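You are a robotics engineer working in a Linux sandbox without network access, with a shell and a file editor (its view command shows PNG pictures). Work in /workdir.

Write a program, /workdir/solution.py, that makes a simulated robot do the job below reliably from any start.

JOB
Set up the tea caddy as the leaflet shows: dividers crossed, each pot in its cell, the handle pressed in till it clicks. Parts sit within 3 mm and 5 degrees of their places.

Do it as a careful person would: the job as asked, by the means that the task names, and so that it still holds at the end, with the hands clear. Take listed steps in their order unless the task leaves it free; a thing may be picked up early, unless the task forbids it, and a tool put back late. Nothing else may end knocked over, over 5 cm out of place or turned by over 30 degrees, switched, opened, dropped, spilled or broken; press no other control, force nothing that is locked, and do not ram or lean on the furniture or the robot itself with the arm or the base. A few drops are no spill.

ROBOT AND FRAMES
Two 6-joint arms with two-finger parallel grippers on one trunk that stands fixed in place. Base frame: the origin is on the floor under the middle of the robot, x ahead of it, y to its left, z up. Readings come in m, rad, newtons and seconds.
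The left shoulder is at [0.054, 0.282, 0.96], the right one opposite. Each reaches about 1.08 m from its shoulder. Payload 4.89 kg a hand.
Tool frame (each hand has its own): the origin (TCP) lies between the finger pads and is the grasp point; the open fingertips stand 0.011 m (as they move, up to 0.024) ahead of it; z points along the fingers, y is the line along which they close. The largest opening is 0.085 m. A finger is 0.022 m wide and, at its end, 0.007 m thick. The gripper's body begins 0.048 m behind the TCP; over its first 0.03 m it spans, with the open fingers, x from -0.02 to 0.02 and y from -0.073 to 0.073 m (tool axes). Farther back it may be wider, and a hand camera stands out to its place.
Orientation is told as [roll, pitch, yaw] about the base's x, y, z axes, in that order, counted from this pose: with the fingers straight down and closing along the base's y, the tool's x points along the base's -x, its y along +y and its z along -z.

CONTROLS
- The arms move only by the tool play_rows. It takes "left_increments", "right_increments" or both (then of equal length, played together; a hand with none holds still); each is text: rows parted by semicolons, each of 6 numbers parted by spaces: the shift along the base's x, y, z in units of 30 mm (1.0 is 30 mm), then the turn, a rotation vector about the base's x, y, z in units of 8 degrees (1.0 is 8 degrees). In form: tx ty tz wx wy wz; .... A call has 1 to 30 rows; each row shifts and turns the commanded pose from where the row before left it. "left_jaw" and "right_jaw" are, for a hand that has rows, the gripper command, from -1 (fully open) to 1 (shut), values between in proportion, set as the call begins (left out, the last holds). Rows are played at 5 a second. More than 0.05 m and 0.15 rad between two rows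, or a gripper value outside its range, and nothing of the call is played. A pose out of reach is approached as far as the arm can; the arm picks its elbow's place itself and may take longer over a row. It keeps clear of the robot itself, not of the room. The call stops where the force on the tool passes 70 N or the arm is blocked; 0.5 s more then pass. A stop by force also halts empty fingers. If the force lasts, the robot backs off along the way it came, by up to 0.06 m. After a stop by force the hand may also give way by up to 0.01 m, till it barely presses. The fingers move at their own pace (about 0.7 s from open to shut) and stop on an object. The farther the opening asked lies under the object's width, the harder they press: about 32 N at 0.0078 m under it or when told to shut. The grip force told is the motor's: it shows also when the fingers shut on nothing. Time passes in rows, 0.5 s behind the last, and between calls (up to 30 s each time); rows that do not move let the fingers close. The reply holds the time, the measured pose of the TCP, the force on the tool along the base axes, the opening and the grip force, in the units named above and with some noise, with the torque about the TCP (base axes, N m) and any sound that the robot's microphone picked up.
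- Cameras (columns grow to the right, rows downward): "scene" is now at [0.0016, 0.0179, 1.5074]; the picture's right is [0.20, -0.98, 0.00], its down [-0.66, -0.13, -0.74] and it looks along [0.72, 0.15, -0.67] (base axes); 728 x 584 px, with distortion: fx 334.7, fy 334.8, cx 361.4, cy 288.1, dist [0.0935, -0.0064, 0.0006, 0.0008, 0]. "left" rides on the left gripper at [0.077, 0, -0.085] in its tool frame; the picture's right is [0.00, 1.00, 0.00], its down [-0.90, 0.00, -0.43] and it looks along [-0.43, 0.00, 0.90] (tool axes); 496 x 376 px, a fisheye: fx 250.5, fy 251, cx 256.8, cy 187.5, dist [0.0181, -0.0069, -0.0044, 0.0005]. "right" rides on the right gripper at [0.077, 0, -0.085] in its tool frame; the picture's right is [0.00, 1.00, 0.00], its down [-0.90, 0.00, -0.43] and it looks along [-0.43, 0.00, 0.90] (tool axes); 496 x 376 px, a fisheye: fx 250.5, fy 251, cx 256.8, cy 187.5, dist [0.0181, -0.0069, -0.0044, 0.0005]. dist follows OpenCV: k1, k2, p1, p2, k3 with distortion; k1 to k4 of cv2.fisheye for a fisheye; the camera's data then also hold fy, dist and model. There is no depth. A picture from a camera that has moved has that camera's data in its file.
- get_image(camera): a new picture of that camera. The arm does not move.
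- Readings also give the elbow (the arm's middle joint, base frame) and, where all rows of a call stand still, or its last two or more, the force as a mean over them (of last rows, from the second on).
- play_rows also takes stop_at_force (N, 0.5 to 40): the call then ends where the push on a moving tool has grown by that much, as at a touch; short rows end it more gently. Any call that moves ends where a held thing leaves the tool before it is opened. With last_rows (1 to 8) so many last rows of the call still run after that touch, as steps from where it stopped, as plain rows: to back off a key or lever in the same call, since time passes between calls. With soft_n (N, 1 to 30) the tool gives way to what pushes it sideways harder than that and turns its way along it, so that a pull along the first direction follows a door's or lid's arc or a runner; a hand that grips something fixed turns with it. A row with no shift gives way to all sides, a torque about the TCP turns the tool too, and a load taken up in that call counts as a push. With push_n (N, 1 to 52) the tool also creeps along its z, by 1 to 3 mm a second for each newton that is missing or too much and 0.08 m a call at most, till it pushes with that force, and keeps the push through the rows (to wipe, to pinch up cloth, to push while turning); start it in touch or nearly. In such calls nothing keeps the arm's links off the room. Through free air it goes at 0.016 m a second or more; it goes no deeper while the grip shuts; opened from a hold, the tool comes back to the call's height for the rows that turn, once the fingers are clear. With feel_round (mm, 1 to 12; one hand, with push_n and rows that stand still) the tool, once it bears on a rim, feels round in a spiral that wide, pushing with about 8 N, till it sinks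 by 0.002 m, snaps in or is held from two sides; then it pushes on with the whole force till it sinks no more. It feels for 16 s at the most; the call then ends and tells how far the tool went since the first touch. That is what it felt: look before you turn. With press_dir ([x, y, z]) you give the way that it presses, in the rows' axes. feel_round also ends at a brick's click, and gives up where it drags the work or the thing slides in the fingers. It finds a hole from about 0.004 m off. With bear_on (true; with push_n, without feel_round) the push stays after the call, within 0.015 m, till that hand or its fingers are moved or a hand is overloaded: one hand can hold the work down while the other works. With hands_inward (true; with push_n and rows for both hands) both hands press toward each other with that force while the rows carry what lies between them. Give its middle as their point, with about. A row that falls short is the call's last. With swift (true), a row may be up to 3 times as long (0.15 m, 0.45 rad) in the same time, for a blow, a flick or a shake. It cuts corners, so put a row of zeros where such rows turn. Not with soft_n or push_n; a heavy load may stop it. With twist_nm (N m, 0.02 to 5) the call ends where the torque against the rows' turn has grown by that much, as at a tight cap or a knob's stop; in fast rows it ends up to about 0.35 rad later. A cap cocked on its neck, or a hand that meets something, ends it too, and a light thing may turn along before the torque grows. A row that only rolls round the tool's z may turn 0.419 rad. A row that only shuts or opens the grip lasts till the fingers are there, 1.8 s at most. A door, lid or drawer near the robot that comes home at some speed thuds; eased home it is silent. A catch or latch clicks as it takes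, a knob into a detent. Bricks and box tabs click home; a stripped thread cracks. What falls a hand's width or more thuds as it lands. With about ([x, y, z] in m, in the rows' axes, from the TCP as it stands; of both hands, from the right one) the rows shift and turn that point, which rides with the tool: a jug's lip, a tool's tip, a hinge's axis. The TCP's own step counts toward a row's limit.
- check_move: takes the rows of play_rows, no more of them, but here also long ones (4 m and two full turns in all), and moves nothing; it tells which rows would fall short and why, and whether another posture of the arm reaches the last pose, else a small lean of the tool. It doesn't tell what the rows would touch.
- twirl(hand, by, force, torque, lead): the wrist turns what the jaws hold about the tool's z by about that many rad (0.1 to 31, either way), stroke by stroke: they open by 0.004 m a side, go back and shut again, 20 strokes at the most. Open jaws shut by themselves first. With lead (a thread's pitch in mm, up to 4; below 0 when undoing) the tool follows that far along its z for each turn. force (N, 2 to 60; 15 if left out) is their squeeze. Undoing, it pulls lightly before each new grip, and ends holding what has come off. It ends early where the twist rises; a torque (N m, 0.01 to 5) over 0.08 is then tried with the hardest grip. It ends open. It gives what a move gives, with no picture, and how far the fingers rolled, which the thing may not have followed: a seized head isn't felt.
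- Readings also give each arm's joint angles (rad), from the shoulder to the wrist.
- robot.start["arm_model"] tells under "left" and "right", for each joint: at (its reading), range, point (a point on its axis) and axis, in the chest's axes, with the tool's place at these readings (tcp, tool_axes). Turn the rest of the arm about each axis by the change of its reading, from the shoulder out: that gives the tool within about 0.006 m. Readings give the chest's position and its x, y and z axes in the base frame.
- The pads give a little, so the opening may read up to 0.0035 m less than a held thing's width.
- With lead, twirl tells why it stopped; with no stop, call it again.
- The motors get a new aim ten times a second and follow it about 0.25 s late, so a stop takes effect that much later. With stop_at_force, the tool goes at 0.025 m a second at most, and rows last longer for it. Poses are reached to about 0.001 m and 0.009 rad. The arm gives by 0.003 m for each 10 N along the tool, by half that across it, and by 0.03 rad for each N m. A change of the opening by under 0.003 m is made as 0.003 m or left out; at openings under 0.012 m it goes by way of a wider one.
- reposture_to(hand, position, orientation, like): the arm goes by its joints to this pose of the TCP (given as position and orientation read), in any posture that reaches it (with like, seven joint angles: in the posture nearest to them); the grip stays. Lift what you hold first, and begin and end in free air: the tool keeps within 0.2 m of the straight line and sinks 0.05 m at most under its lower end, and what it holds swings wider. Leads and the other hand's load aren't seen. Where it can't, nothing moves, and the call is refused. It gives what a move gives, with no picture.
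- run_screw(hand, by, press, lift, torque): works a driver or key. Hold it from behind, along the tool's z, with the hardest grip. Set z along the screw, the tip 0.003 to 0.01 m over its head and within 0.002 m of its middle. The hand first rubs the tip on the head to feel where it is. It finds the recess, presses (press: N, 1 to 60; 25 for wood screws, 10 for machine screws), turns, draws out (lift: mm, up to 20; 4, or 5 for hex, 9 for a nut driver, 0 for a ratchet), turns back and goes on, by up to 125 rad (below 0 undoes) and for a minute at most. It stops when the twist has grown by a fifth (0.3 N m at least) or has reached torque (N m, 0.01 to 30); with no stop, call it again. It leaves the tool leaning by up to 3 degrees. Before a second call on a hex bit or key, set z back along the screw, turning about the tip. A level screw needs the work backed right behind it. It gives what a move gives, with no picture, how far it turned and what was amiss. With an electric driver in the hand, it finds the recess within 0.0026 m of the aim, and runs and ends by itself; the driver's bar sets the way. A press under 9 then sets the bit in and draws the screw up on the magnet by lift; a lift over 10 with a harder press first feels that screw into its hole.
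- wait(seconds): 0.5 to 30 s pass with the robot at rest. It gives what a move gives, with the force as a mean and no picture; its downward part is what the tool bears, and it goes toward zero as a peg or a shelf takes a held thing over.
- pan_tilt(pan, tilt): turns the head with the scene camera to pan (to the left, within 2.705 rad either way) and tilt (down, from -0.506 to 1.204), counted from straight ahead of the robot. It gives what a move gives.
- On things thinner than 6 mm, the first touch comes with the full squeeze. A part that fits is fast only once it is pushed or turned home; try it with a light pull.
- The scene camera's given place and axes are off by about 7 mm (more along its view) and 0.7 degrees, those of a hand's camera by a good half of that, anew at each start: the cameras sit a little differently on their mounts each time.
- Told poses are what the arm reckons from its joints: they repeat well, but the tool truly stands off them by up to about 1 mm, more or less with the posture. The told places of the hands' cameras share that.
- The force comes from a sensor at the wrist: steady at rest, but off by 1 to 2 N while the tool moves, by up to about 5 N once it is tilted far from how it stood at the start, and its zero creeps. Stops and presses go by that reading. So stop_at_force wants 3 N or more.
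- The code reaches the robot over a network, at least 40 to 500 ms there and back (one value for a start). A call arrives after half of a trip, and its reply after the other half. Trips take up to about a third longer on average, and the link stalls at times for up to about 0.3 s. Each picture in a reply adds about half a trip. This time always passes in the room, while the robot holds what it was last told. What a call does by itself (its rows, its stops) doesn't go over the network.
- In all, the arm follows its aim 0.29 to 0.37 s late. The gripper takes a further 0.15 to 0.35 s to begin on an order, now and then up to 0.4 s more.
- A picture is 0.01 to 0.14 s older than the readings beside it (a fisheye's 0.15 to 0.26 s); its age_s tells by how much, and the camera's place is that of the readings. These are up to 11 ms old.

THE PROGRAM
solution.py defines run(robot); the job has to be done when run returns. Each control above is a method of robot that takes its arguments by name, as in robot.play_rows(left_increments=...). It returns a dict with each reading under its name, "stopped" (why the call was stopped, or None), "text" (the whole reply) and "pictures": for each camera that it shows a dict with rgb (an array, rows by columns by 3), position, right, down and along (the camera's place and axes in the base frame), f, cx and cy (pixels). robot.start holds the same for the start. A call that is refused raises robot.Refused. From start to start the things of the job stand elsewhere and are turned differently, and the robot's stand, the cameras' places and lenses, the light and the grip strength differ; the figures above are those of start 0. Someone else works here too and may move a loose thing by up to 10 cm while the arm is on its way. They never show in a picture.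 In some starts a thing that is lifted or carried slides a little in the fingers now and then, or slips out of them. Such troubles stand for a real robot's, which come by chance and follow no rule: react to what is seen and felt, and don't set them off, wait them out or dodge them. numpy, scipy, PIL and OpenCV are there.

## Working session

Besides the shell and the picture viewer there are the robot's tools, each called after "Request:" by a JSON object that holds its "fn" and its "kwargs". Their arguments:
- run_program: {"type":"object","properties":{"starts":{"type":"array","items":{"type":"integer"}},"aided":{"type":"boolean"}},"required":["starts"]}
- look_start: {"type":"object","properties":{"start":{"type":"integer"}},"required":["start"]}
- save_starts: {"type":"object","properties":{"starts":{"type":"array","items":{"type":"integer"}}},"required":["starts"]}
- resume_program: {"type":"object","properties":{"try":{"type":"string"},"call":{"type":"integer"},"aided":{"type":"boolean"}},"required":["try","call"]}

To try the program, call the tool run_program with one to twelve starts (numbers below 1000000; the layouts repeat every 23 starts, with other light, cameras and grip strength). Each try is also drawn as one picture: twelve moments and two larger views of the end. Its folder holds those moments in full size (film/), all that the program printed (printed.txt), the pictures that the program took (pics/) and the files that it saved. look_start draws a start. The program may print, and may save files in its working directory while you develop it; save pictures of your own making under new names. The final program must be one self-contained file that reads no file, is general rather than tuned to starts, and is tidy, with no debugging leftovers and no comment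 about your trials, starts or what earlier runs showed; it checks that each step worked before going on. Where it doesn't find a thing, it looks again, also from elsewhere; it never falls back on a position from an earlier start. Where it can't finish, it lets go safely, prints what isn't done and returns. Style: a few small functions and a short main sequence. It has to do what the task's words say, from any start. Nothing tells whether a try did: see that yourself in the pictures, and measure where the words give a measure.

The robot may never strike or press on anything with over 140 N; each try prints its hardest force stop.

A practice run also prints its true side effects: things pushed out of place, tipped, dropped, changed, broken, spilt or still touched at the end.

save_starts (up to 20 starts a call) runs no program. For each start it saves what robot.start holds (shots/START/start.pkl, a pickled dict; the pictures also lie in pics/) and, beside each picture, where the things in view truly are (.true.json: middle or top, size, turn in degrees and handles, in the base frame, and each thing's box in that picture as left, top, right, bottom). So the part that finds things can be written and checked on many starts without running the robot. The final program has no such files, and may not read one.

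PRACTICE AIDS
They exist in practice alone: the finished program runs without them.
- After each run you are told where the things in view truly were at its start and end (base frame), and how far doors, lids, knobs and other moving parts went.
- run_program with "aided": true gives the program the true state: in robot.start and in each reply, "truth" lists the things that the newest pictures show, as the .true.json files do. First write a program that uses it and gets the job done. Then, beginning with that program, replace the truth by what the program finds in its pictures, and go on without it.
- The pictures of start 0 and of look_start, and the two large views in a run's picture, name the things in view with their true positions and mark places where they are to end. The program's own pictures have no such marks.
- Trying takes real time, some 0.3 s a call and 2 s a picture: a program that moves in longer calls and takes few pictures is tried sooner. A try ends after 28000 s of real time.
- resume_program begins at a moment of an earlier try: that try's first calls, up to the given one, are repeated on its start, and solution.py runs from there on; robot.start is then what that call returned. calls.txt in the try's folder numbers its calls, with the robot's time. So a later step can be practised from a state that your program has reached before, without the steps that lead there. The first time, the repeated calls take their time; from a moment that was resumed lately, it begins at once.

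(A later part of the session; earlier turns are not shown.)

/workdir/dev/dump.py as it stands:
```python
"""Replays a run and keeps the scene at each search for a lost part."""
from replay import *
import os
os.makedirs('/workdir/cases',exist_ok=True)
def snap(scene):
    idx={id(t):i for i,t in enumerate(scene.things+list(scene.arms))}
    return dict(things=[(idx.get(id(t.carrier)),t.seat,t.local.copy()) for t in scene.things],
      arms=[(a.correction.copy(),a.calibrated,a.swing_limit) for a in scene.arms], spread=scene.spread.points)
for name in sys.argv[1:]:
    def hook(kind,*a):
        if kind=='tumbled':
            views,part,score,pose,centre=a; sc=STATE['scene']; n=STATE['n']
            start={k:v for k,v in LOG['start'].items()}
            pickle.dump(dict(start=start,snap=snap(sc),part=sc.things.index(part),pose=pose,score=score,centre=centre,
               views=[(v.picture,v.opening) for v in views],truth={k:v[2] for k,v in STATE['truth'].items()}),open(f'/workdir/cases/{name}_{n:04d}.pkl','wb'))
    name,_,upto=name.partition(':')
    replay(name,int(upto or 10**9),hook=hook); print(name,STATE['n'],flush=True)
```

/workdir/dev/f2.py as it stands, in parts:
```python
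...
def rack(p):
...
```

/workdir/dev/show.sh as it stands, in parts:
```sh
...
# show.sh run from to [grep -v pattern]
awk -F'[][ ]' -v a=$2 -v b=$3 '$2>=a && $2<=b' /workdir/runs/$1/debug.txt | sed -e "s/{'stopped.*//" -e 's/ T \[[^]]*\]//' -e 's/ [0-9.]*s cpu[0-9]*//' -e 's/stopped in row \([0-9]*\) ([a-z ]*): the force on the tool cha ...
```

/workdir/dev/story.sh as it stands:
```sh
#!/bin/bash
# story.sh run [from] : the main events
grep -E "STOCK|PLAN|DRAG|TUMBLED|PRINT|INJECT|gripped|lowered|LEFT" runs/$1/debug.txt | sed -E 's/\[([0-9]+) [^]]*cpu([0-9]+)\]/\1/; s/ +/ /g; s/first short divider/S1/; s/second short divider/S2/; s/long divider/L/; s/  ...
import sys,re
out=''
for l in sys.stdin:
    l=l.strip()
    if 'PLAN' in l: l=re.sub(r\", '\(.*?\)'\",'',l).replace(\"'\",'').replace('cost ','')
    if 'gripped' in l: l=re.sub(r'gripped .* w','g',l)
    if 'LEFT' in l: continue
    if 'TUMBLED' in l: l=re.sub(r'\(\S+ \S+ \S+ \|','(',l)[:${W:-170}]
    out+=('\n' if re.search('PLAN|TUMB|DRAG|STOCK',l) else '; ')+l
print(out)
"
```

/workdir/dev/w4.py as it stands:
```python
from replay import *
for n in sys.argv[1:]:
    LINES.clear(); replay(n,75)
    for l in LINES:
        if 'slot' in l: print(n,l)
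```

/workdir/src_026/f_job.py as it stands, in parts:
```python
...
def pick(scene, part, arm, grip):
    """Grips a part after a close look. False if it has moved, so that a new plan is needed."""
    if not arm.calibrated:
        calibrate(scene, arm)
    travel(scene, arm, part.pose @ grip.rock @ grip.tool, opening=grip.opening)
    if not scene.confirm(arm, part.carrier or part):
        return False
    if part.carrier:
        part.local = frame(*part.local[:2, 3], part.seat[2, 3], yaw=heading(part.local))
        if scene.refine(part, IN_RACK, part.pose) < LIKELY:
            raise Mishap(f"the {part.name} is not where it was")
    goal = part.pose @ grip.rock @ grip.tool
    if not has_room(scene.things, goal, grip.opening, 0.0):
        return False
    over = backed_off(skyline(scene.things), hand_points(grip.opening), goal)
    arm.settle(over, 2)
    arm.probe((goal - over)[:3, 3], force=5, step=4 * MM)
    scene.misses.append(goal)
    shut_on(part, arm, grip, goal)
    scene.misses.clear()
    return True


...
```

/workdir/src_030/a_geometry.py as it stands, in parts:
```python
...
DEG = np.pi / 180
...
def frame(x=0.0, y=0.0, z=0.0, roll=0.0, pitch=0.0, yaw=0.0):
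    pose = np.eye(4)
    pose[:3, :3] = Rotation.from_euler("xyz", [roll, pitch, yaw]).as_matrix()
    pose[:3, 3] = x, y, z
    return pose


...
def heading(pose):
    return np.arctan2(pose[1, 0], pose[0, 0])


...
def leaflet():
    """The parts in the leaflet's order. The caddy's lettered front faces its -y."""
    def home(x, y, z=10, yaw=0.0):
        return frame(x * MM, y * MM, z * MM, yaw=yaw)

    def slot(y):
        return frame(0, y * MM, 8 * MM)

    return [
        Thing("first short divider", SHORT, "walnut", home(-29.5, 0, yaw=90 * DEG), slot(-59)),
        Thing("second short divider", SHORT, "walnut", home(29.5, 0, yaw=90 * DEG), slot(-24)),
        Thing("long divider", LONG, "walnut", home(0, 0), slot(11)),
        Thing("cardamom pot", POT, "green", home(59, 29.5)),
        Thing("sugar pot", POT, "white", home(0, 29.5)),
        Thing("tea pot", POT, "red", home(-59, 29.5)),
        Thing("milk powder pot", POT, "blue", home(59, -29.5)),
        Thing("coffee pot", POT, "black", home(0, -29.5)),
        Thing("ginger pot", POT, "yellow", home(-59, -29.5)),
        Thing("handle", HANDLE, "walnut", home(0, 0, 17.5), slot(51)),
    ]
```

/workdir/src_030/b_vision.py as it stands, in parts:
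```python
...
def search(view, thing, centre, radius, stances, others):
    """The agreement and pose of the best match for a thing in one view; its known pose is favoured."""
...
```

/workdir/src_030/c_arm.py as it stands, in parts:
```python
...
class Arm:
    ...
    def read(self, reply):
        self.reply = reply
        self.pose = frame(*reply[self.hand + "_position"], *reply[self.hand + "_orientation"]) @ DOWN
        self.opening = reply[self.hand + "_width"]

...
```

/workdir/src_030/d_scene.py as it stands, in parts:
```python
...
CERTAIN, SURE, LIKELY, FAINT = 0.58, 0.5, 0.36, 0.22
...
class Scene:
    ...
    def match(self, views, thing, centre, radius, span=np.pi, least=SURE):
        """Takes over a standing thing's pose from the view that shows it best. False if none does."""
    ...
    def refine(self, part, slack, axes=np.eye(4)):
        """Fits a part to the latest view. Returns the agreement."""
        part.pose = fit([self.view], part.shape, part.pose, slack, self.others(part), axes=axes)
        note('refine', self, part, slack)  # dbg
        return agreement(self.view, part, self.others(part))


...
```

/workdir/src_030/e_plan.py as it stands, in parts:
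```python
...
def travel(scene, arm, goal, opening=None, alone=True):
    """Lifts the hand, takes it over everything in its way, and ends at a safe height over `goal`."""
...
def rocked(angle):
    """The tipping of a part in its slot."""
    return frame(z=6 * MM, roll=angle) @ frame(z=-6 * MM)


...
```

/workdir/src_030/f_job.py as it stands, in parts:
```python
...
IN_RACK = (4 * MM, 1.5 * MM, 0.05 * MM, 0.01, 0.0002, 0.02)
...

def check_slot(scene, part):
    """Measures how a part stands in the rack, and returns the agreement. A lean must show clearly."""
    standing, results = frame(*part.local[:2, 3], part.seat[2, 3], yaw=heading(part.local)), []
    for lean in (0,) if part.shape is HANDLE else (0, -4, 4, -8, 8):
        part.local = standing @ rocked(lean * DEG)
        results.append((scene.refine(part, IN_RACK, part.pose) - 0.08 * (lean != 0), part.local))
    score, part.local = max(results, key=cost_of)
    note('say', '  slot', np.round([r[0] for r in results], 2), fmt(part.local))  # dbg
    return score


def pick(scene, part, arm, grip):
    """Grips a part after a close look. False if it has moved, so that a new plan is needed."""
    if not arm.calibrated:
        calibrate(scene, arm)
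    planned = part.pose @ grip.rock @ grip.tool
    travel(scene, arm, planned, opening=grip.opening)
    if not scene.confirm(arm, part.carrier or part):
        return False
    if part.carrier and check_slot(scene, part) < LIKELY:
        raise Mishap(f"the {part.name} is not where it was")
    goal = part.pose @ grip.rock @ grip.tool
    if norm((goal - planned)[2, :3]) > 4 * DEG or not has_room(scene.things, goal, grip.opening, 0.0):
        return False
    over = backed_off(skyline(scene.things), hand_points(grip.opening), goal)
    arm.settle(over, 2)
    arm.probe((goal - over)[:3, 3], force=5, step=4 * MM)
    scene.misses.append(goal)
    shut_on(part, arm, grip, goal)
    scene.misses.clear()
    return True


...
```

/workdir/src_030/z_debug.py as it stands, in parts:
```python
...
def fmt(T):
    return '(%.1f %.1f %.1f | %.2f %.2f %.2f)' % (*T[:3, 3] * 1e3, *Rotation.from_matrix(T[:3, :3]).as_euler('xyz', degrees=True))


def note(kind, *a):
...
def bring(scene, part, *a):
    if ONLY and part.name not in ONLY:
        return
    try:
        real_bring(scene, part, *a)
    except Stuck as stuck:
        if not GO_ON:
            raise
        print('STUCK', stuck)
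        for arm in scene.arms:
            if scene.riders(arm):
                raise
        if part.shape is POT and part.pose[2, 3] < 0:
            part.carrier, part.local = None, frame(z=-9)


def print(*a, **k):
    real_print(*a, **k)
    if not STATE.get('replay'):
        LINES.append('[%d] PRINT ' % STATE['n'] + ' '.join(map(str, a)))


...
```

```bash
cd /workdir; python - <<'E'
def sub(f,a,b):
    s=open(f).read(); assert s.count(a)==1,(f,a,s.count(a)); open(f,'w').write(s.replace(a,b))
s=open('src/f_job.py').read()
i,j=s.index('def check_slot'),s.index('def pick(')
s=s[:i]+'''def stands_in_rack(scene, part):
    """Fits a part to its place in the rack. False if it isn't clearly seen there, or if it leans."""
    scores = []
    for lean in (-10, 10, 0):
        part.local = frame(*part.seat[:3, 3], yaw=heading(part.seat)) @ rocked(lean * DEG)
        scores.append(scene.refine(part, IN_RACK, part.pose))
    note('say', '  slot', np.round(scores, 2), fmt(part.local))  # dbg
    return scores[-1] > max(SURE, max(scores) - 0.08)


'''+s[j:]
open('src/f_job.py','w').write(s)
sub('src/f_job.py','''    planned = part.pose @ grip.rock @ grip.tool
    travel(scene, arm, planned, opening=grip.opening)
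''','''    travel(scene, arm, part.pose @ grip.rock @ grip.tool, opening=grip.opening)
''')
sub('src/f_job.py','check_slot(scene, part) < LIKELY:','not stands_in_rack(scene, part):')
sub('src/f_job.py','norm((goal - planned)[2, :3]) > 4 * DEG or ','')
E
cd dev; sed -i 's/replay(n,75)/replay(n.split(":")[0],int((n+":75").split(":")[1]))/' w4.py
(python w4.py 030_start60:142 030_start61 030_start62 030_start63 030_start64  > /tmp/a.txt 2>&1 &  python w4.py 030_start59 030_start65 030_start67 030_start68 030_start69 030_start70 > /tmp/b.txt 2>&1; wait); cat /tmp/a.txt /tmp/b.txt | cut -c10-130 | sed 's/ [0-9.]*s cpu[0-9]*//'; cd ..; grep -h " slot " runs/030*/debug.txt | awk '{print $5}' | tr -d '[]' | sort -n | head -12 | xargs
```

```text
60:142 [11]   slot [0.49 0.65 0.82] (0.1 -59.1 8.0 | -0.02 0.00 0.12)
60:142 [29]   slot [0.34 0.6  0.68] (-0.1 -23.8 8.0 | 0.24 0.00 0.15)
60:142 [128]   slot [0.26 0.26 0.77] (0.4 50.6 8.0 | -0.18 0.00 0.02)
60:142 [141]   slot [0.74 0.32 0.46] (8.8 10.9 8.0 | 0.09 -0.00 -0.10)
61 [11]   slot [0.47 0.65 0.84] (0.3 -59.1 8.0 | 0.00 0.00 0.11)
61 [29]   slot [0.43 0.37 0.72] (-0.1 -23.8 8.0 | 0.37 -0.00 0.00)
61 [44]   slot [0.39 0.38 0.86] (0.3 50.8 8.0 | -0.12 -0.00 -0.02)
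61 [57]   slot [0.58 0.52 0.76] (0.2 11.1 8.0 | 0.18 0.00 -0.07)
62 [11]   slot [0.51 0.65 0.76] (0.3 -59.4 8.0 | -0.13 0.00 0.08)
62 [29]   slot [0.29 0.45 0.65] (-0.3 -24.0 8.0 | 0.20 -0.00 0.22)
62 [48]   slot [0.21 0.36 0.77] (0.1 51.1 8.0 | -0.00 0.00 -0.03)
62 [61]   slot [0.57 0.47 0.7 ] (0.2 11.0 8.0 | 0.26 0.00 -0.09)
63 [11]   slot [0.41 0.52 0.7 ] (0.2 -59.2 8.0 | -0.08 0.00 0.11)
63 [29]   slot [0.36 0.58 0.74] (-0.1 -24.0 8.0 | -0.01 0.00 0.12)
63 [45]   slot [0.31 0.45 0.83] (0.2 51.1 8.0 | 0.07 0.00 0.00)
63 [59]   slot [0.62 0.51 0.73] (-0.8 11.0 8.0 | -0.14 0.00 -0.10)
64 [11]   slot [0.47 0.56 0.73] (0.2 -59.0 8.0 | 0.11 -0.00 -0.01)
64 [27]   slot [0.33 0.46 0.67] (-0.1 -24.0 8.0 | 0.13 -0.00 0.17)
64 [43]   slot [0.35 0.37 0.83] (0.1 50.9 8.0 | -0.08 -0.00 0.02)
64 [57]   slot [0.62 0.59 0.75] (-0.1 11.0 8.0 | 0.00 -0.00 -0.15)
59 [13]   slot [0.56 0.63 0.81] (0.3 -59.5 8.0 | -0.36 0.00 0.14)
59 [32]   slot [0.36 0.49 0.7 ] (-0.0 -23.8 8.0 | 0.35 -0.00 0.06)
59 [50]   slot [0.41 0.37 0.85] (0.2 50.7 8.0 | -0.15 -0.00 -0.01)
59 [64]   slot [0.76 0.52 0.76] (0.3 10.9 8.0 | 0.11 -0.00 -0.04)
65 [11]   slot [0.55 0.66 0.82] (0.0 -59.1 8.0 | 0.18 0.00 0.09)
65 [27]   slot [0.33 0.53 0.61] (-0.3 -23.8 8.0 | 0.34 0.00 0.14)
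65 [46]   slot [0.31 0.39 0.81] (0.1 50.9 8.0 | -0.07 -0.00 -0.01)
65 [59]   slot [0.48 0.52 0.77] (0.4 11.3 8.0 | 0.25 -0.00 -0.20)
67 [11]   slot [0.38 0.5  0.69] (0.1 -60.1 8.0 | -1.07 0.00 0.43)
67 [29]   slot [0.34 0.45 0.73] (-0.1 -23.8 8.0 | 0.28 0.00 0.17)
67 [46]   slot [0.29 0.38 0.84] (0.2 51.1 8.0 | -0.06 -0.00 -0.03)
67 [58]   slot [0.64 0.48 0.7 ] (-0.6 11.0 8.0 | 0.24 0.00 -0.09)
68 [13]   slot [0.46 0.62 0.8 ] (0.1 -58.9 8.0 | 0.54 -0.00 0.06)
68 [29]   slot [0.39 0.43 0.69] (0.1 -23.9 8.0 | 0.12 -0.00 0.05)
68 [44]   slot [0.33 0.4  0.84] (0.4 50.9 8.0 | -0.10 -0.00 -0.00)
68 [56]   slot [0.73 0.49 0.82] (0.2 11.0 8.0 | 0.37 -0.00 0.11)
69 [11]   slot [0.47 0.62 0.74] (0.2 -59.3 8.0 | -0.07 -0.00 0.09)
69 [28]   slot [0.44 0.39 0.72] (-0.0 -24.0 8.0 | -0.02 -0.00 0.12)
69 [44]   slot [0.31 0.41 0.8 ] (0.3 51.0 8.0 | -0.02 -0.00 -0.02)
69 [58]   slot [0.63 0.54 0.75] (0.1 11.2 8.0 | 0.28 0.00 -0.05)
70 [11]   slot [0.52 0.66 0.78] (0.0 -59.4 8.0 | -0.07 0.00 -0.01)
70 [27]   slot [0.32 0.51 0.76] (-0.2 -24.3 8.0 | -0.29 0.00 0.19)
70 [43]   slot [0.32 0.41 0.86] (0.2 50.9 8.0 | -0.05 -0.00 -0.05)
70 [56]   slot [0.45 0.55 0.79] (1.1 11.2 8.0 | 0.13 -0.00 0.07)
0.39 0.45 0.46 0.61 0.64 0.65 0.67 0.67 0.68 0.69 0.69 0.7
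```

```bash
cd /workdir; for d in runs/02[3467]_start* runs/030_start*; do n=$(grep -c "slipped out" $d/printed.txt 2>/dev/null); [ "${n:-0}" -gt 0 ] && echo "$(basename $d) $(grep -o '^\[[0-9]*\] PRINT.*' $d/debug.txt | sed -E 's/PRINT Trying again: //; s/the //g; s/ slipped out\.//; s/first short divider/S1/; s/second short divider/S2/; s/long divider/L/; s/ pot//' | tr '\n' ' ' | cut -c1-200)"; done; df -h /workdir | tail -1; du -sh runs
```

```text
023_start24 [35] S2 [146] cardamom 
023_start28 [16] S1 [88] S1 
023_start30 [40] S2 [72] L [242] handle is not where it was. 
024_start32 [20] S1 [138] sugar [217] ginger 
024_start36 [18] S1 [83] L 
024_start37 [16] S1 [110] S2 [122] PRINT Stopped, as no way was found to move S2. Not in place: second short divider, L, cardamom, sugar pot, tea pot, milk powder pot, coffee pot, ginger pot, handle. 
026_start39 [105] sugar 
027_start47 [33] S2 [66] S2 is not between fingers. [84] S2 is not between fingers. [134] S2 is not between fingers. [203] PRINT Stopped, as no way was found to move S2. Not in place: second short divider, L, car
027_start51 [59] L [109] L is not between fingers. [126] fingers met something on way to L. [143] fingers met something on way to L. [170] L is not between fingers. [222] L is not between fingers. [298] L is not 
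027_start52 [15] S1 [113] sugar [193] sugar [300] coffee 
027_start54 [136] milk powder [171] coffee [215] coffee [247] ginger 
027_start57 [92] sugar [144] sugar [246] handle 
030_start60 [33] S2 [147] fingers met something on way to L. 
030_start65 [141] coffee [211] ginger 
030_start66 [31] S2 
/dev/vda        252G  6.7G   75G   9% /
4.6G	runs
```

```bash
cd /workdir; python - <<'E'
import glob,re,numpy as np
for d in sorted(glob.glob('runs/02[3467]_start*')+glob.glob('runs/030_start*')):
    L=open(d+'/debug.txt').read().split('\n')
    gos=[]
    for l in L:
        m=re.match(r'\[(\d+) .*go (.) \((\S+) (\S+) (\S+) \|.*err \[(.*?)\]',l)
        if m: gos.append((int(m[1]),np.array([float(m[i]) for i in (3,4,5)])+np.array([float(v) for v in m[6].split()]),l))
        if 'gripped' in l: g=gos[-1]
        if 'slipped out' in l:
            dlt=gos[-1][1]-g[1]; row=re.search(r'in row (\d+)',gos[-1][2])
            print(d[5:],l.split('the ')[1][:14].ljust(14),'calls after grip',gos[-1][0]-g[0],'level %.0f up %.0f'%(np.hypot(*dlt[:2]),dlt[2]),row and row[1])
E
```

```text
023_start24 second short d calls after grip 1 level 130 up 80 12
023_start24 cardamom pot s calls after grip 1 level 76 up 85 9
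023_start28 first short di calls after grip 1 level 55 up 78 10
023_start28 first short di calls after grip 4 level 62 up 2 6
023_start30 second short d calls after grip 9 level 179 up 33 16
023_start30 long divider s calls after grip 1 level 22 up 116 7
024_start32 first short di calls after grip 1 level 14 up 77 6
024_start32 sugar pot slip calls after grip 1 level 25 up 84 8
024_start32 ginger pot sli calls after grip 1 level 2 up 84 7
024_start36 first short di calls after grip 1 level 40 up 78 7
024_start36 long divider s calls after grip 1 level 2 up 104 7
024_start37 first short di calls after grip 1 level 217 up 78 13
024_start37 second short d calls after grip 1 level 54 up 80 7
026_start39 sugar pot slip calls after grip 1 level 21 up 84 7
027_start47 second short d calls after grip 1 level 29 up 79 7
027_start51 long divider s calls after grip 1 level 147 up 126 11
027_start52 first short di calls after grip 1 level 11 up 77 6
027_start52 sugar pot slip calls after grip 1 level 1 up 84 6
027_start52 sugar pot slip calls after grip 1 level 0 up 84 6
027_start52 coffee pot sli calls after grip 1 level 0 up 83 6
027_start54 milk powder po calls after grip 1 level 0 up 85 6
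027_start54 coffee pot sli calls after grip 1 level 63 up 88 11
027_start54 coffee pot sli calls after grip 1 level 0 up 83 6
027_start54 ginger pot sli calls after grip 1 level 36 up 94 8
027_start57 sugar pot slip calls after grip 1 level 108 up 89 10
027_start57 sugar pot slip calls after grip 1 level 31 up 85 7
027_start57 handle slipped calls after grip 1 level 3 up 79 6
030_start60 second short d calls after grip 1 level 48 up 79 7
030_start65 coffee pot sli calls after grip 1 level 0 up 85 6
030_start65 ginger pot sli calls after grip 1 level 124 up 97 10
030_start66 second short d calls after grip 1 level 244 up 79 13
```

```bash
cd /workdir; sed -i 's/    if ONLY and part.name not in ONLY:/    if ONLY and part.name not in ONLY and a[0].carrier is scene.caddy:/' src/z_debug.py; cp -r src src_031; ./build.sh "DROPS = {'first short divider': 1, 'second short divider': 1, 'long divider': 1}; ONLY = ('first short divider', 'second short divider', 'long divider'); CAP = 480; SEED = 31"
```

```text
1902 solution.py
```

Request:
{"fn": "run_program", "kwargs": {"starts": [0,2,4,6,7,11,13,16], "aided": true}}

```text
start 0: the program ran to its end; ended at 898 s after 344 calls; force stops 0; side effects: none; picture: runs/031_start0/film.png
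truly, at the start (base frame, m): tea caddy middle [0.783, 0.134, 0.766], turned -5.0 degrees; short divider middle [0.871, 0.331, 0.769], turned -14.0 degrees; short divider middle [0.862, 0.297, 0.769], turned -14.0 degrees; long divider middle [0.879, 0.365, 0.769], turned -14.0 degrees; tea pot middle [0.712, -0.079, 0.777], turned -19.0 degrees; sugar pot middle [0.972, 0.01, 0.777], turned -180.0 degrees; cardamom pot middle [0.795, -0.121, 0.777], turned 156.0 degrees; ginger pot middle [0.922, -0.114, 0.777], turned -26.0 degrees; coffee pot middle [0.961, 0.147, 0.777], turned 96.0 degrees; milk powder pot middle [0.85, -0.03, 0.777], turned -80.0 degrees; caddy handle middle [0.889, 0.404, 0.804], turned -14.0 degrees; chai carton middle [0.705, -0.205, 0.751], turned -86.0 degrees; cocoa carton middle [0.783, -0.201, 0.75], turned -95.0 degrees; green mailer left inner wall middle [0.782, -0.299, 0.741], turned to -0.0 degrees (shut 90.0, open 0.0); green mailer left front ear middle [0.703, -0.373, 0.741], turned to -0.0 degrees (shut 90.0, open 0.0)
truly, at the end (base frame, m): tea caddy middle [0.783, 0.134, 0.766], turned -5.0 degrees; short divider middle [0.813, 0.131, 0.771], turned 85.0 degrees; short divider middle [0.754, 0.137, 0.771], turned -95.0 degrees; long divider middle [0.783, 0.134, 0.771], turned 175.0 degrees; tea pot middle [0.712, -0.079, 0.777], turned -19.0 degrees; sugar pot middle [0.972, 0.01, 0.777], turned -180.0 degrees; cardamom pot middle [0.795, -0.121, 0.777], turned 156.0 degrees; ginger pot middle [0.922, -0.114, 0.777], turned -26.0 degrees; coffee pot middle [0.961, 0.147, 0.777], turned 96.0 degrees; milk powder pot middle [0.85, -0.03, 0.777], turned -80.0 degrees; caddy handle middle [0.862, 0.297, 0.804], turned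 -15.0 degrees; green mailer left front ear middle [0.703, -0.373, 0.741], turned to -0.0 degrees (shut 90.0, open 0.0); chai carton middle [0.705, -0.205, 0.751], turned -86.0 degrees
truly, parts that move: green mailer left inner wall turns from 90 (shut) to 0 (open) degrees: -0 at the start, -0 to -0 on the way, -0 at the end; green mailer left front ear turns from 90 (shut) to 0 (open) degrees: -0 at the start, -0 to -0 on the way, -0 at the end
Trying again: the first short divider slipped out.
Trying again: the second short divider slipped out.
Trying again: the second short divider slipped out.
Trying again: the second short divider slipped out.
Trying again: the long divider slipped out.

start 2: the program ran to its end; ended at 609 s after 240 calls; force stops 0; side effects: none; picture: runs/031_start2/film.png
truly, at the start (base frame, m): tea caddy middle [0.761, 0.149, 0.766], turned -90.0 degrees; short divider middle [0.755, 0.368, 0.769], turned 0.0 degrees; short divider middle [0.755, 0.333, 0.769], turned 0.0 degrees; long divider middle [0.755, 0.403, 0.769], turned 0.0 degrees; tea pot middle [0.884, -0.125, 0.777], turned 69.0 degrees; sugar pot middle [0.642, 0.226, 0.777], turned 26.0 degrees; cardamom pot middle [0.609, 0.107, 0.777], turned 119.0 degrees; ginger pot middle [0.612, -0.092, 0.777], turned 86.0 degrees; coffee pot middle [0.929, 0.122, 0.777], turned -159.0 degrees; milk powder pot middle [0.711, -0.014, 0.777], turned -79.0 degrees; caddy handle middle [0.755, 0.443, 0.804], turned 0.0 degrees; chai carton middle [0.655, -0.205, 0.751], turned -86.0 degrees; divider rack middle [0.755, 0.392, 0.75], turned -90.0 degrees; cocoa carton middle [0.733, -0.201, 0.75], turned -95.0 degrees; toffee carton middle [0.811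, -0.205, 0.75], turned -87.0 degrees; green mailer left inner wall middle [0.732, -0.299, 0.741], turned to -0.0 degrees (shut 90.0, open 0.0)
truly, at the end (base frame, m): tea caddy middle [0.761, 0.149, 0.766], turned -90.0 degrees; short divider middle [0.761, 0.12, 0.771], turned 0.0 degrees; short divider middle [0.761, 0.178, 0.771], turned 0.0 degrees; long divider middle [0.753, 0.481, 0.746], turned 0.0 degrees; tea pot middle [0.884, -0.125, 0.777], turned 69.0 degrees; sugar pot middle [0.642, 0.226, 0.777], turned 26.0 degrees; cardamom pot middle [0.609, 0.107, 0.777], turned 119.0 degrees; ginger pot middle [0.612, -0.092, 0.777], turned 86.0 degrees; coffee pot middle [0.929, 0.122, 0.777], turned -159.0 degrees; milk powder pot middle [0.711, -0.014, 0.777], turned -79.0 degrees; caddy handle middle [0.755, 0.332, 0.804], turned 0.0 degrees; divider rack middle [0.755, 0.392, 0.75], turned -90.0 degrees; chai carton middle [0.655, -0.205, 0.751], turned -86.0 degrees; green mailer left front ear middle [0.653, -0.373, 0.741], turned to -0.0 degrees (shut 90.0, open 0.0)
truly, parts that move: green mailer left inner wall turns from 90 (shut) to 0 (open) degrees: -0 at the start, -0 to -0 on the way, -0 at the end; green mailer left front ear turns from 90 (shut) to 0 (open) degrees: -0 at the start, -0 to -0 on the way, -0 at the end
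Trying again: the first short divider slipped out.
Trying again: the second short divider slipped out.
Trying again: the long divider slipped out.
Stopped, as no way was found to move the long divider. Not in place: long divider, cardamom pot, sugar pot, tea pot, milk powder pot, coffee pot, ginger pot, handle.

start 4: the program ran to its end; ended at 709 s after 252 calls; force stops 0; side effects: none; picture: runs/031_start4/film.png
truly, at the start (base frame, m): tea caddy middle [0.844, 0.147, 0.766], turned 24.0 degrees; short divider middle [0.795, 0.359, 0.769], turned -14.0 degrees; short divider middle [0.787, 0.325, 0.769], turned -14.0 degrees; long divider middle [0.803, 0.393, 0.769], turned -14.0 degrees; tea pot middle [0.77, -0.062, 0.777], turned 126.0 degrees; sugar pot middle [0.862, -0.05, 0.777], turned 143.0 degrees; cardamom pot middle [0.67, -0.005, 0.777], turned -139.0 degrees; ginger pot middle [0.607, -0.109, 0.777], turned -136.0 degrees; coffee pot middle [0.949, -0.037, 0.777], turned 106.0 degrees; milk powder pot middle [0.631, 0.232, 0.777], turned -28.0 degrees; caddy handle middle [0.813, 0.432, 0.804], turned -14.0 degrees; chai carton middle [0.655, -0.205, 0.751], turned -86.0 degrees; cocoa carton middle [0.733, -0.201, 0.75], turned -95.0 degrees; toffee carton middle [0.811, -0.205, 0.75], turned -87.0 degrees; green mailer left inner wall middle [0.732, -0.299, 0.741], turned to -0.0 degrees (shut 90.0, open 0.0); green mailer left wall top middle [0.732, -0.33, 0.741], turned to -0.0 degrees (shut 90.0, open 0.0)
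truly, at the end (base frame, m): tea caddy middle [0.844, 0.147, 0.766], turned 24.0 degrees; short divider middle [0.871, 0.16, 0.771], turned 114.0 degrees; short divider middle [0.818, 0.135, 0.771], turned -66.0 degrees; long divider middle [0.845, 0.147, 0.771], turned 24.0 degrees; tea pot middle [0.77, -0.062, 0.777], turned 126.0 degrees; sugar pot middle [0.862, -0.05, 0.777], turned 143.0 degrees; cardamom pot middle [0.67, -0.005, 0.777], turned -139.0 degrees; ginger pot middle [0.607, -0.109, 0.777], turned -136.0 degrees; coffee pot middle [0.949, -0.037, 0.777], turned 106.0 degrees; milk powder pot middle [0.631, 0.232, 0.777], turned -28.0 degrees; caddy handle middle [0.805, 0.027, 0.796], turned 0.0 degrees; green mailer left front ear middle [0.653, -0.373, 0.741], turned to -0.0 degrees (shut 90.0, open 0.0); chai carton middle [0.655, -0.205, 0.751], turned -86.0 degrees; green mailer front wall middle [0.652, -0.48, 0.741], turned to 0.0 degrees (shut 90.0, open 0.0); green mailer left inner wall middle [0.732, -0.299, 0.741], turned to -0.0 degrees (shut 90.0, open 0.0); green mailer left wall top middle [0.732, -0.33, 0.741], turned to -0.0 degrees (shut 90.0, open 0.0)
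truly, parts that move: green mailer left inner wall turns from 90 (shut) to 0 (open) degrees: -0 at the start, -0 to -0 on the way, -0 at the end; green mailer left wall top turns from 90 (shut) to 0 (open) degrees: -0 at the start, -0 to -0 on the way, -0 at the end; green mailer left front ear turns from 90 (shut) to 0 (open) degrees: -0 at the start, -0 to -0 on the way, -0 at the end; green mailer front wall turns from 90 (shut) to 0 (open) degrees: 0 at the start, 0 to 0 on the way, 0 at the end
Trying again: the first short divider slipped out.
Trying again: the second short divider slipped out.
Trying again: the long divider is not where it was.
Trying again: the long divider slipped out.

start 6: the program ran to its end; ended at 716 s after 275 calls; force stops 0; side effects: none; picture: runs/031_start6/film.png
truly, at the start (base frame, m): tea caddy middle [0.765, 0.096, 0.766], turned 10.0 degrees; short divider middle [0.827, 0.305, 0.769], turned -6.0 degrees; short divider middle [0.824, 0.27, 0.769], turned -6.0 degrees; long divider middle [0.831, 0.34, 0.769], turned -6.0 degrees; tea pot middle [0.752, -0.166, 0.777], turned 4.0 degrees; sugar pot middle [0.902, -0.071, 0.777], turned 129.0 degrees; cardamom pot middle [0.789, -0.033, 0.777], turned 3.0 degrees; ginger pot middle [0.697, -0.079, 0.777], turned -110.0 degrees; coffee pot middle [0.885, -0.159, 0.777], turned 11.0 degrees; milk powder pot middle [0.618, -0.143, 0.777], turned 165.0 degrees; caddy handle middle [0.835, 0.379, 0.804], turned -6.0 degrees; chai carton middle [0.655, -0.255, 0.751], turned -86.0 degrees; cocoa carton middle [0.733, -0.251, 0.75], turned -95.0 degrees; green mailer left inner wall middle [0.732, -0.349, 0.741], turned to -0.0 degrees (shut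 90.0, open 0.0); toffee carton middle [0.811, -0.255, 0.75], turned -87.0 degrees; green mailer left front ear middle [0.653, -0.423, 0.741], turned to -0.0 degrees (shut 90.0, open 0.0)
truly, at the end (base frame, m): tea caddy middle [0.765, 0.094, 0.766], turned 9.0 degrees; short divider middle [0.795, 0.099, 0.771], turned 99.0 degrees; short divider middle [0.736, 0.09, 0.771], turned -81.0 degrees; long divider middle [0.766, 0.094, 0.771], turned 9.0 degrees; tea pot middle [0.752, -0.166, 0.777], turned 4.0 degrees; sugar pot middle [0.902, -0.071, 0.777], turned 129.0 degrees; cardamom pot middle [0.789, -0.033, 0.777], turned 3.0 degrees; ginger pot middle [0.697, -0.079, 0.777], turned -110.0 degrees; coffee pot middle [0.885, -0.159, 0.777], turned 11.0 degrees; milk powder pot middle [0.618, -0.143, 0.777], turned 165.0 degrees; caddy handle middle [0.834, 0.378, 0.804], turned -6.0 degrees; green mailer left front ear middle [0.653, -0.423, 0.741], turned to -0.0 degrees (shut 90.0, open 0.0); chai carton middle [0.655, -0.255, 0.751], turned -86.0 degrees; green mailer front wall middle [0.652, -0.53, 0.741], turned to 0.0 degrees (shut 90.0, open 0.0); green mailer left inner wall middle [0.732, -0.349, 0.741], turned to -0.0 degrees (shut 90.0, open 0.0); green mailer left wall top middle [0.732, -0.38, 0.741], turned to -0.0 degrees (shut 90.0, open 0.0)
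truly, parts that move: green mailer left inner wall turns from 90 (shut) to 0 (open) degrees: -0 at the start, -0 to -0 on the way, -0 at the end; green mailer left front ear turns from 90 (shut) to 0 (open) degrees: -0 at the start, -0 to -0 on the way, -0 at the end; green mailer front wall turns from 90 (shut) to 0 (open) degrees: 0 at the start, 0 to 0 on the way, 0 at the end; green mailer left wall top turns from 90 (shut) to 0 (open) degrees: -0 at the start, -0 to -0 on the way, -0 at the end
Trying again: the first short divider slipped out.
Trying again: the second short divider slipped out.
Trying again: the second short divider is not between the fingers.
Trying again: the long divider slipped out.

start 7: the program ran to its end; ended at 1012 s after 363 calls; force stops 0; side effects: none; picture: runs/031_start7/film.png
truly, at the start (base frame, m): tea caddy middle [0.83, 0.137, 0.766], turned -173.0 degrees; short divider middle [0.788, 0.316, 0.769], turned -4.0 degrees; short divider middle [0.785, 0.282, 0.769], turned -4.0 degrees; long divider middle [0.79, 0.351, 0.769], turned -4.0 degrees; tea pot middle [0.935, -0.152, 0.777], turned 14.0 degrees; sugar pot middle [0.672, -0.154, 0.777], turned 11.0 degrees; cardamom pot middle [0.702, -0.007, 0.777], turned 164.0 degrees; ginger pot middle [0.616, -0.07, 0.777], turned -80.0 degrees; coffee pot middle [0.814, -0.141, 0.777], turned 83.0 degrees; milk powder pot middle [0.627, 0.131, 0.777], turned -97.0 degrees; caddy handle middle [0.793, 0.391, 0.804], turned -4.0 degrees; divider rack middle [0.79, 0.34, 0.75], turned -94.0 degrees; chai carton middle [0.655, -0.255, 0.751], turned -86.0 degrees; cocoa carton middle [0.733, -0.251, 0.75], turned -95.0 degrees; green mailer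 left inner wall middle [0.732, -0.349, 0.741], turned to -0.0 degrees (shut 90.0, open 0.0); toffee carton middle [0.811, -0.255, 0.75], turned -87.0 degrees
truly, at the end (base frame, m): tea caddy middle [0.83, 0.139, 0.766], turned -173.0 degrees; short divider middle [0.801, 0.136, 0.771], turned -83.0 degrees; short divider middle [0.859, 0.143, 0.771], turned 97.0 degrees; long divider middle [0.83, 0.139, 0.771], turned -173.0 degrees; tea pot middle [0.935, -0.152, 0.777], turned 14.0 degrees; sugar pot middle [0.672, -0.154, 0.777], turned 11.0 degrees; cardamom pot middle [0.702, -0.007, 0.777], turned 164.0 degrees; ginger pot middle [0.616, -0.07, 0.777], turned -80.0 degrees; coffee pot middle [0.814, -0.141, 0.777], turned 83.0 degrees; milk powder pot middle [0.627, 0.131, 0.777], turned -97.0 degrees; caddy handle middle [0.73, 0.037, 0.796], turned 0.0 degrees; green mailer left front ear middle [0.653, -0.423, 0.741], turned to -0.0 degrees (shut 90.0, open 0.0); green mailer front wall middle [0.652, -0.53, 0.741], turned to 0.0 degrees (shut 90.0, open 0.0); chai carton middle [0.655, -0.255, 0.751], turned -86.0 degrees
truly, parts that move: green mailer left inner wall turns from 90 (shut) to 0 (open) degrees: -0 at the start, -0 to -0 on the way, -0 at the end; green mailer left front ear turns from 90 (shut) to 0 (open) degrees: -0 at the start, -0 to -0 on the way, -0 at the end; green mailer front wall turns from 90 (shut) to 0 (open) degrees: 0 at the start, 0 to 0 on the way, 0 at the end
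Trying again: the first short divider slipped out.
Trying again: the second short divider slipped out.
Trying again: the long divider slipped out.

start 11: the program ran to its end; ended at 710 s after 240 calls; force stops 0; side effects: none; picture: runs/031_start11/film.png
truly, at the start (base frame, m): tea caddy middle [0.774, 0.169, 0.766], turned -176.0 degrees; short divider middle [0.859, 0.347, 0.769], turned 20.0 degrees; short divider middle [0.871, 0.314, 0.769], turned 20.0 degrees; long divider middle [0.846, 0.38, 0.769], turned 20.0 degrees; tea pot middle [0.93, 0.044, 0.777], turned -79.0 degrees; sugar pot middle [0.618, -0.051, 0.777], turned -127.0 degrees; cardamom pot middle [0.735, -0.117, 0.777], turned 83.0 degrees; ginger pot middle [0.722, 0.007, 0.777], turned 21.0 degrees; coffee pot middle [0.815, 0.009, 0.777], turned 9.0 degrees; milk powder pot middle [0.617, 0.055, 0.777], turned 74.0 degrees; caddy handle middle [0.833, 0.417, 0.804], turned 20.0 degrees; chai carton middle [0.655, -0.205, 0.751], turned -86.0 degrees; cocoa carton middle [0.733, -0.201, 0.75], turned -95.0 degrees; toffee carton middle [0.811, -0.205, 0.75], turned -87.0 degrees; green mailer left inner wall middle [0.732, -0.299, 0.741], turned to -0.0 degrees (shut 90.0, open 0.0); green mailer left wall top middle [0.732, -0.33, 0.741], turned to -0.0 degrees (shut 90.0, open 0.0)
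truly, at the end (base frame, m): tea caddy middle [0.774, 0.17, 0.766], turned -176.0 degrees; short divider middle [0.745, 0.167, 0.771], turned 94.0 degrees; short divider middle [0.804, 0.172, 0.771], turned -86.0 degrees; long divider middle [0.764, 0.256, 0.748], turned 3.0 degrees; tea pot middle [0.93, 0.044, 0.777], turned -79.0 degrees; sugar pot middle [0.618, -0.051, 0.777], turned -127.0 degrees; cardamom pot middle [0.735, -0.117, 0.777], turned 83.0 degrees; ginger pot middle [0.722, 0.007, 0.777], turned 21.0 degrees; coffee pot middle [0.815, 0.009, 0.777], turned 9.0 degrees; milk powder pot middle [0.617, 0.055, 0.777], turned 74.0 degrees; caddy handle middle [0.871, 0.318, 0.804], turned 17.0 degrees; green mailer left front ear middle [0.653, -0.373, 0.741], turned to -0.0 degrees (shut 90.0, open 0.0); chai carton middle [0.655, -0.205, 0.751], turned -86.0 degrees; green mailer front wall middle [0.652, -0.48, 0.741], turned to 0.0 degrees (shut 90.0, open 0.0); green mailer left wall top middle [0.732, -0.33, 0.741], turned to -0.0 degrees (shut 90.0, open 0.0); green mailer left outer wall middle [0.732, -0.363, 0.741], turned to -0.0 degrees (shut 90.0, open 0.0)
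truly, parts that move: green mailer left inner wall turns from 90 (shut) to 0 (open) degrees: -0 at the start, -0 to -0 on the way, -0 at the end; green mailer left wall top turns from 90 (shut) to 0 (open) degrees: -0 at the start, -0 to -0 on the way, -0 at the end; green mailer left front ear turns from 90 (shut) to 0 (open) degrees: -0 at the start, -0 to -0 on the way, -0 at the end; green mailer front wall turns from 90 (shut) to 0 (open) degrees: 0 at the start, 0 to 0 on the way, 0 at the end; green mailer left outer wall turns from 90 (shut) to 0 (open) degrees: -0 at the start, -0 to -0 on the way, -0 at the end
Trying again: the first short divider slipped out.
Trying again: the second short divider slipped out.
Trying again: the second short divider slipped out.
Trying again: the long divider slipped out.
Stopped, as no way was found to move the long divider. Not in place: long divider, cardamom pot, sugar pot, tea pot, milk powder pot, coffee pot, ginger pot, handle.

start 13: the program ran to its end; ended at 657 s after 275 calls; force stops 0; side effects: none; picture: runs/031_start13/film.png
truly, at the start (base frame, m): tea caddy middle [0.523, 0.58, 0.766], turned -45.0 degrees; short divider middle [0.413, 0.72, 0.769], turned 41.0 degrees; short divider middle [0.436, 0.693, 0.769], turned 41.0 degrees; long divider middle [0.39, 0.746, 0.769], turned 41.0 degrees; tea pot middle [0.381, 0.525, 0.777], turned 79.0 degrees; sugar pot middle [0.765, 0.522, 0.777], turned 146.0 degrees; cardamom pot middle [0.713, 0.422, 0.777], turned 82.0 degrees; ginger pot middle [0.626, 0.36, 0.777], turned -37.0 degrees; coffee pot middle [0.473, 0.406, 0.777], turned -133.0 degrees; milk powder pot middle [0.627, 0.462, 0.777], turned -36.0 degrees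; caddy handle middle [0.364, 0.776, 0.804], turned 41.0 degrees; chai carton middle [0.679, 0.247, 0.751], turned -41.0 degrees; green mailer left front ear middle [0.796, 0.128, 0.741], turned to -0.0 degrees (shut 90.0, open 0.0); divider rack middle [0.397, 0.738, 0.75], turned -49.0 degrees; cocoa carton middle [0.731, 0.305, 0.75], turned -50.0 degrees; green mailer left inner wall middle [0.8, 0.236, 0.741], turned to -0.0 degrees (shut 90.0, open 0.0)
truly, at the end (base frame, m): tea caddy middle [0.523, 0.58, 0.766], turned -45.0 degrees; short divider middle [0.545, 0.559, 0.771], turned 45.0 degrees; short divider middle [0.503, 0.601, 0.771], turned 45.0 degrees; long divider middle [0.523, 0.58, 0.771], turned -45.0 degrees; tea pot middle [0.381, 0.525, 0.777], turned 79.0 degrees; sugar pot middle [0.765, 0.522, 0.777], turned 146.0 degrees; cardamom pot middle [0.713, 0.422, 0.777], turned 82.0 degrees; ginger pot middle [0.626, 0.36, 0.777], turned -37.0 degrees; coffee pot middle [0.473, 0.406, 0.777], turned -133.0 degrees; milk powder pot middle [0.627, 0.462, 0.777], turned -36.0 degrees; caddy handle middle [0.622, 0.501, 0.796], turned 45.0 degrees; divider rack middle [0.398, 0.737, 0.75], turned -49.0 degrees
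truly, parts that move: green mailer left front ear turns from 90 (shut) to 0 (open) degrees: -0 at the start, -0 to -0 on the way, -0 at the end; green mailer left inner wall turns from 90 (shut) to 0 (open) degrees: -0 at the start, -0 to -0 on the way, -0 at the end; green mailer front wall turns from 90 (shut) to 0 (open) degrees: 0 at the start, 0 to 0 on the way, 0 at the end; green mailer left outer wall turns from 90 (shut) to 0 (open) degrees: -0 at the start, -0 to -0 on the way, -0 at the end; green mailer left wall top turns from 90 (shut) to 0 (open) degrees: -0 at the start, -0 to -0 on the way, -0 at the end; green mailer right front ear turns from 90 (shut) to 0 (open) degrees: -0 at the start, -0 to -0 on the way, -0 at the end
Trying again: the first short divider slipped out.
Trying again: the second short divider slipped out.
Trying again: the handle slipped out.
Trying again: the long divider slipped out.

start 16: the program ran to its end; ended at 584 s after 212 calls; force stops 0; side effects: none; picture: runs/031_start16/film.png
truly, at the start (base frame, m): tea caddy middle [0.828, 0.098, 0.766], turned -11.0 degrees; short divider middle [0.794, 0.305, 0.769], turned 21.0 degrees; short divider middle [0.807, 0.273, 0.769], turned 21.0 degrees; long divider middle [0.782, 0.338, 0.769], turned 21.0 degrees; tea pot middle [0.65, -0.109, 0.777], turned 82.0 degrees; sugar pot middle [0.658, 0.0, 0.777], turned -29.0 degrees; cardamom pot middle [0.857, -0.047, 0.777], turned 160.0 degrees; ginger pot middle [0.769, -0.108, 0.777], turned 98.0 degrees; coffee pot middle [0.948, -0.141, 0.777], turned 115.0 degrees; milk powder pot middle [0.849, -0.129, 0.777], turned -93.0 degrees; caddy handle middle [0.767, 0.375, 0.804], turned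 21.0 degrees; chai carton middle [0.705, -0.255, 0.751], turned -86.0 degrees; cocoa carton middle [0.783, -0.251, 0.75], turned -95.0 degrees; divider rack middle [0.786, 0.328, 0.75], turned -69.0 degrees; green mailer left inner wall middle [0.782, -0.349, 0.741], turned to -0.0 degrees (shut 90.0, open 0.0); toffee carton middle [0.861, -0.255, 0.75], turned -87.0 degrees
truly, at the end (base frame, m): tea caddy middle [0.828, 0.098, 0.766], turned -11.0 degrees; short divider middle [0.857, 0.092, 0.771], turned -101.0 degrees; short divider middle [0.8, 0.104, 0.771], turned -101.0 degrees; long divider middle [0.839, 0.201, 0.742], turned 1.0 degrees; tea pot middle [0.65, -0.109, 0.777], turned 82.0 degrees; sugar pot middle [0.658, 0.0, 0.777], turned -29.0 degrees; cardamom pot middle [0.857, -0.047, 0.777], turned 160.0 degrees; ginger pot middle [0.769, -0.108, 0.777], turned 98.0 degrees; coffee pot middle [0.948, -0.141, 0.777], turned 115.0 degrees; milk powder pot middle [0.849, -0.129, 0.777], turned -93.0 degrees; caddy handle middle [0.808, 0.271, 0.804], turned 21.0 degrees; green mailer left front ear middle [0.703, -0.423, 0.741], turned to -0.0 degrees (shut 90.0, open 0.0)
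truly, parts that move: green mailer left inner wall turns from 90 (shut) to 0 (open) degrees: -0 at the start, -0 to -0 on the way, -0 at the end; green mailer left front ear turns from 90 (shut) to 0 (open) degrees: -0 at the start, -0 to -0 on the way, -0 at the end
Trying again: the first short divider slipped out.
Trying again: the second short divider slipped out.
Trying again: the long divider slipped out.
Stopped, as no way was found to move the long divider. Not in place: long divider, cardamom pot, sugar pot, tea pot, milk powder pot, coffee pot, ginger pot, handle.
```

```bash
cd /workdir; for s in 2 11 16; do echo == $s; W=150 dev/story.sh 031_start$s 190 | cut -c1-200; done; cd dev; (python dump.py 031_start2 031_start16 > /tmp/a.txt 2>&1 & python dump.py 031_start11 > /tmp/b.txt 2>&1; wait); cat /tmp/a.txt /tmp/b.txt; ls ../cases | grep 031_ | xargs; cat u3.py
```

```text
== 2
; 193 g 17.9; 198 low -0.3
201 PLAN L (left 0.81 w 5); 207 g 4.9; 208 INJECTED DROP L row 4 of 22; [210] PRINT the L slipped out.
222 TUMBLED L 0.76 ( -115.09 0.17 0.24) middle [752.9 474.5 750.7] truth [(([753., 476., 753.]), 0.0, 121)]
222 DRAG L (862.3 445.7 783.3 | 0.00 0.00 -14.76) [-30. 8. 0.]
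238 TUMBLED L 0.83 ( 100.09 -0.20 -179.75) middle [752.1 480.8 745.7] truth [(([753., 481., 746.]), 0.0, 101)]; [238] PRINT Stopped, as no way was found to move the L. Not in place: long divider, card
== 11
; 194 g 4.8; 200 low 7.1; 201 low 1.0
204 PLAN handle (left 0.02 w 18); 210 g 17.5; 214 low -0.5
217 PLAN L (left 0.54 w 5); 223 g 4.8; 224 INJECTED DROP L row 9 of 15; [226] PRINT the L slipped out.
238 TUMBLED L 0.72 ( 104.87 -0.00 2.62) middle [764. 256.7 747.4] truth [(([764., 256., 748.]), 3.0, 105)]; [238] PRINT Stopped, as no way was found to move the L. Not in place: long divider, cardamom
== 16
; 195 g 4.8; 196 INJECTED DROP L row 4 of 16; [198] PRINT the L slipped out.
210 TUMBLED L 0.76 ( 93.40 -0.14 0.74) middle [839.8 200.9 742.9] truth [(([839., 201., 742.]), 1.0, 90)]; [210] PRINT Stopped, as no way was found to move the L. Not in place: long divider, cardamom,
031_start2 240
031_start16 212
031_start11 240
031_start11_0030.pkl 031_start11_0047.pkl 031_start11_0064.pkl 031_start11_0109.pkl 031_start11_0148.pkl 031_start11_0188.pkl 031_start11_0238.pkl 031_start16_0030.pkl 031_start16_0076.pkl 031_start16_0113.pkl 031_start16_0160.pkl 031_start16_0210.pkl 031_start2_0030.pkl 031_start2_0046.pkl 031_start2_0091.pkl 031_start2_0126.pkl 031_start2_0172.pkl 031_start2_0222.pkl 031_start2_0238.pkl
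# take stock, refind, and plan the next move
from case import *
from PIL import Image
def note(kind,*a):
    if kind=='say': print('   ',*a)
import core; core.note=note
def top(sc,part,extra):
    im=np.full((420,420,3),255,np.uint8); c=part.middle[:2]
    def px(p): return np.c_[210-(p[:,1]-c[1])*700,210-(p[:,0]-c[0])*700].astype(int)
    cv2.polylines(im,[px(sc.spread.points[sc.spread.vertices])],True,(200,200,255))
    for t in sc.things:
        if t.pose[2,3]>0:
            for q in px(apply(t.pose,t.shape.points)): cv2.circle(im,tuple(q),0,(255,0,0) if t is part else (90,90,90))
    for pts,col in extra:
        for q in px(pts): cv2.circle(im,tuple(q),1,col,-1)
    return im
def depth(g):
    tip=apply(g.tool,np.array([[s*0.011,0,fingertip(g.width)] for s in(-1,1)]))
    return ' depth %.1f lean %.0f'%((tip[:,1]*np.sign(g.tool[1,2])).max()*1e3,np.degrees(np.arccos(min(1,abs(g.tool[1,2]))))) if abs(g.width-0.042)<1e-4 else ''
ims=[]; out=sys.argv[1]
for n in sys.argv[2:]:
    sc,part,views,d=case(n); 
    known=part.pose; part.local=frame(z=-9); h=sc.parts[-1].pose; sc.take_stock(views); part.pose=known
    if not np.allclose(h,sc.parts[-1].pose) and part.shape is not HANDLE:
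        o=sc.others(part); best_fit(views,part,tumbled(views,part,d['centre'],0.2,o),o)
    t0=time.time(); t=home(sc,part); stops=stopovers(sc,part)
    steps=plan(sc,part,stops+[t] if tilt(part.pose)>15*DEG else [t]+stops)
    aside=hindrance(sc,part,(),not steps)
    low=lambda tool,op: (lambda p:p[p[:,2]<tool[2,3]+0.015])(apply(tool,gripper(round(op/MM)).points))
    if aside:
        o='ASIDE %s to %s'%(aside[0].name,aside[1].carrier and 'rack %.0f'%(aside[1].place[1,3]*1e3)); extra=[(apply(pose_of(aside[1]),aside[0].shape.points[::3]),(0,0,255))]
    elif steps:
        o=' '.join('%s w%.0f c%.2f%s'%(a.hand,g.width*1e3,g.cost,depth(g)) for a,g in steps); g=steps[0][1]
        extra=[(low(part.pose@g.rock@g.tool,g.opening),(0,160,0))]
    else:
        try:
            arm,tool,shift=plan_push(sc,part); o=arm.hand+' DRAG %s lean %.0f'%(np.round(shift*1e3),180-np.degrees(tilt(tool))); extra=[(low(tool,NARROW),(0,160,0)),(part.points+shift,(255,160,0))]
        except Stuck as e: o='STUCK'; extra=[]
    print(n,part.name,'tilt %.0f z %.0f'%(np.degrees(tilt(part.pose)),part.middle[2]*1e3-740),o,'%.1fs'%(time.time()-t0),flush=True)
    im=top(sc,part,extra); cv2.putText(im,n[4:],(3,14),0,0.5,(0,0,0)); ims.append(im)
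while len(ims)%4: ims.append(ims[0]*0)
Image.fromarray(np.vstack([np.hstack(ims[i:i+4]) for i in range(0,len(ims),4)])).save(f'/workdir/view/{out}.png')
```

```bash
cd /workdir/dev; python u3.py top 031_start2_0222 031_start2_0238 031_start11_0238 031_start16_0210; cat v3.py; python v3.py 031_start2_0238 031_start11_0238 031_start16_0210
```

```text
031_start2_0222 long divider tilt 115 z 11 left DRAG [-30.   8.   0.] lean 0 3.4s
031_start2_0238 long divider tilt 100 z 6 STUCK 0.8s
031_start11_0238 long divider tilt 105 z 7 STUCK 28.5s
031_start16_0210 long divider tilt 93 z 3 STUCK 33.0s
from case import *
from PIL import Image
rows=[]
for n in sys.argv[1:]:
    sc,part,views,d=case(n)
    ims=[crop(v,sc.things if i%2 else [],part.middle,half=95,sc=2) for i,v in enumerate(views[:4])]
    while len(ims)<4: ims.append(ims[0]*0)
    im=np.hstack(ims).copy(); cv2.putText(im,n[4:],(3,14),0,0.5,(255,255,255)); rows.append(im)
Image.fromarray(np.vstack(rows)).save('/workdir/view/cases.png')
```

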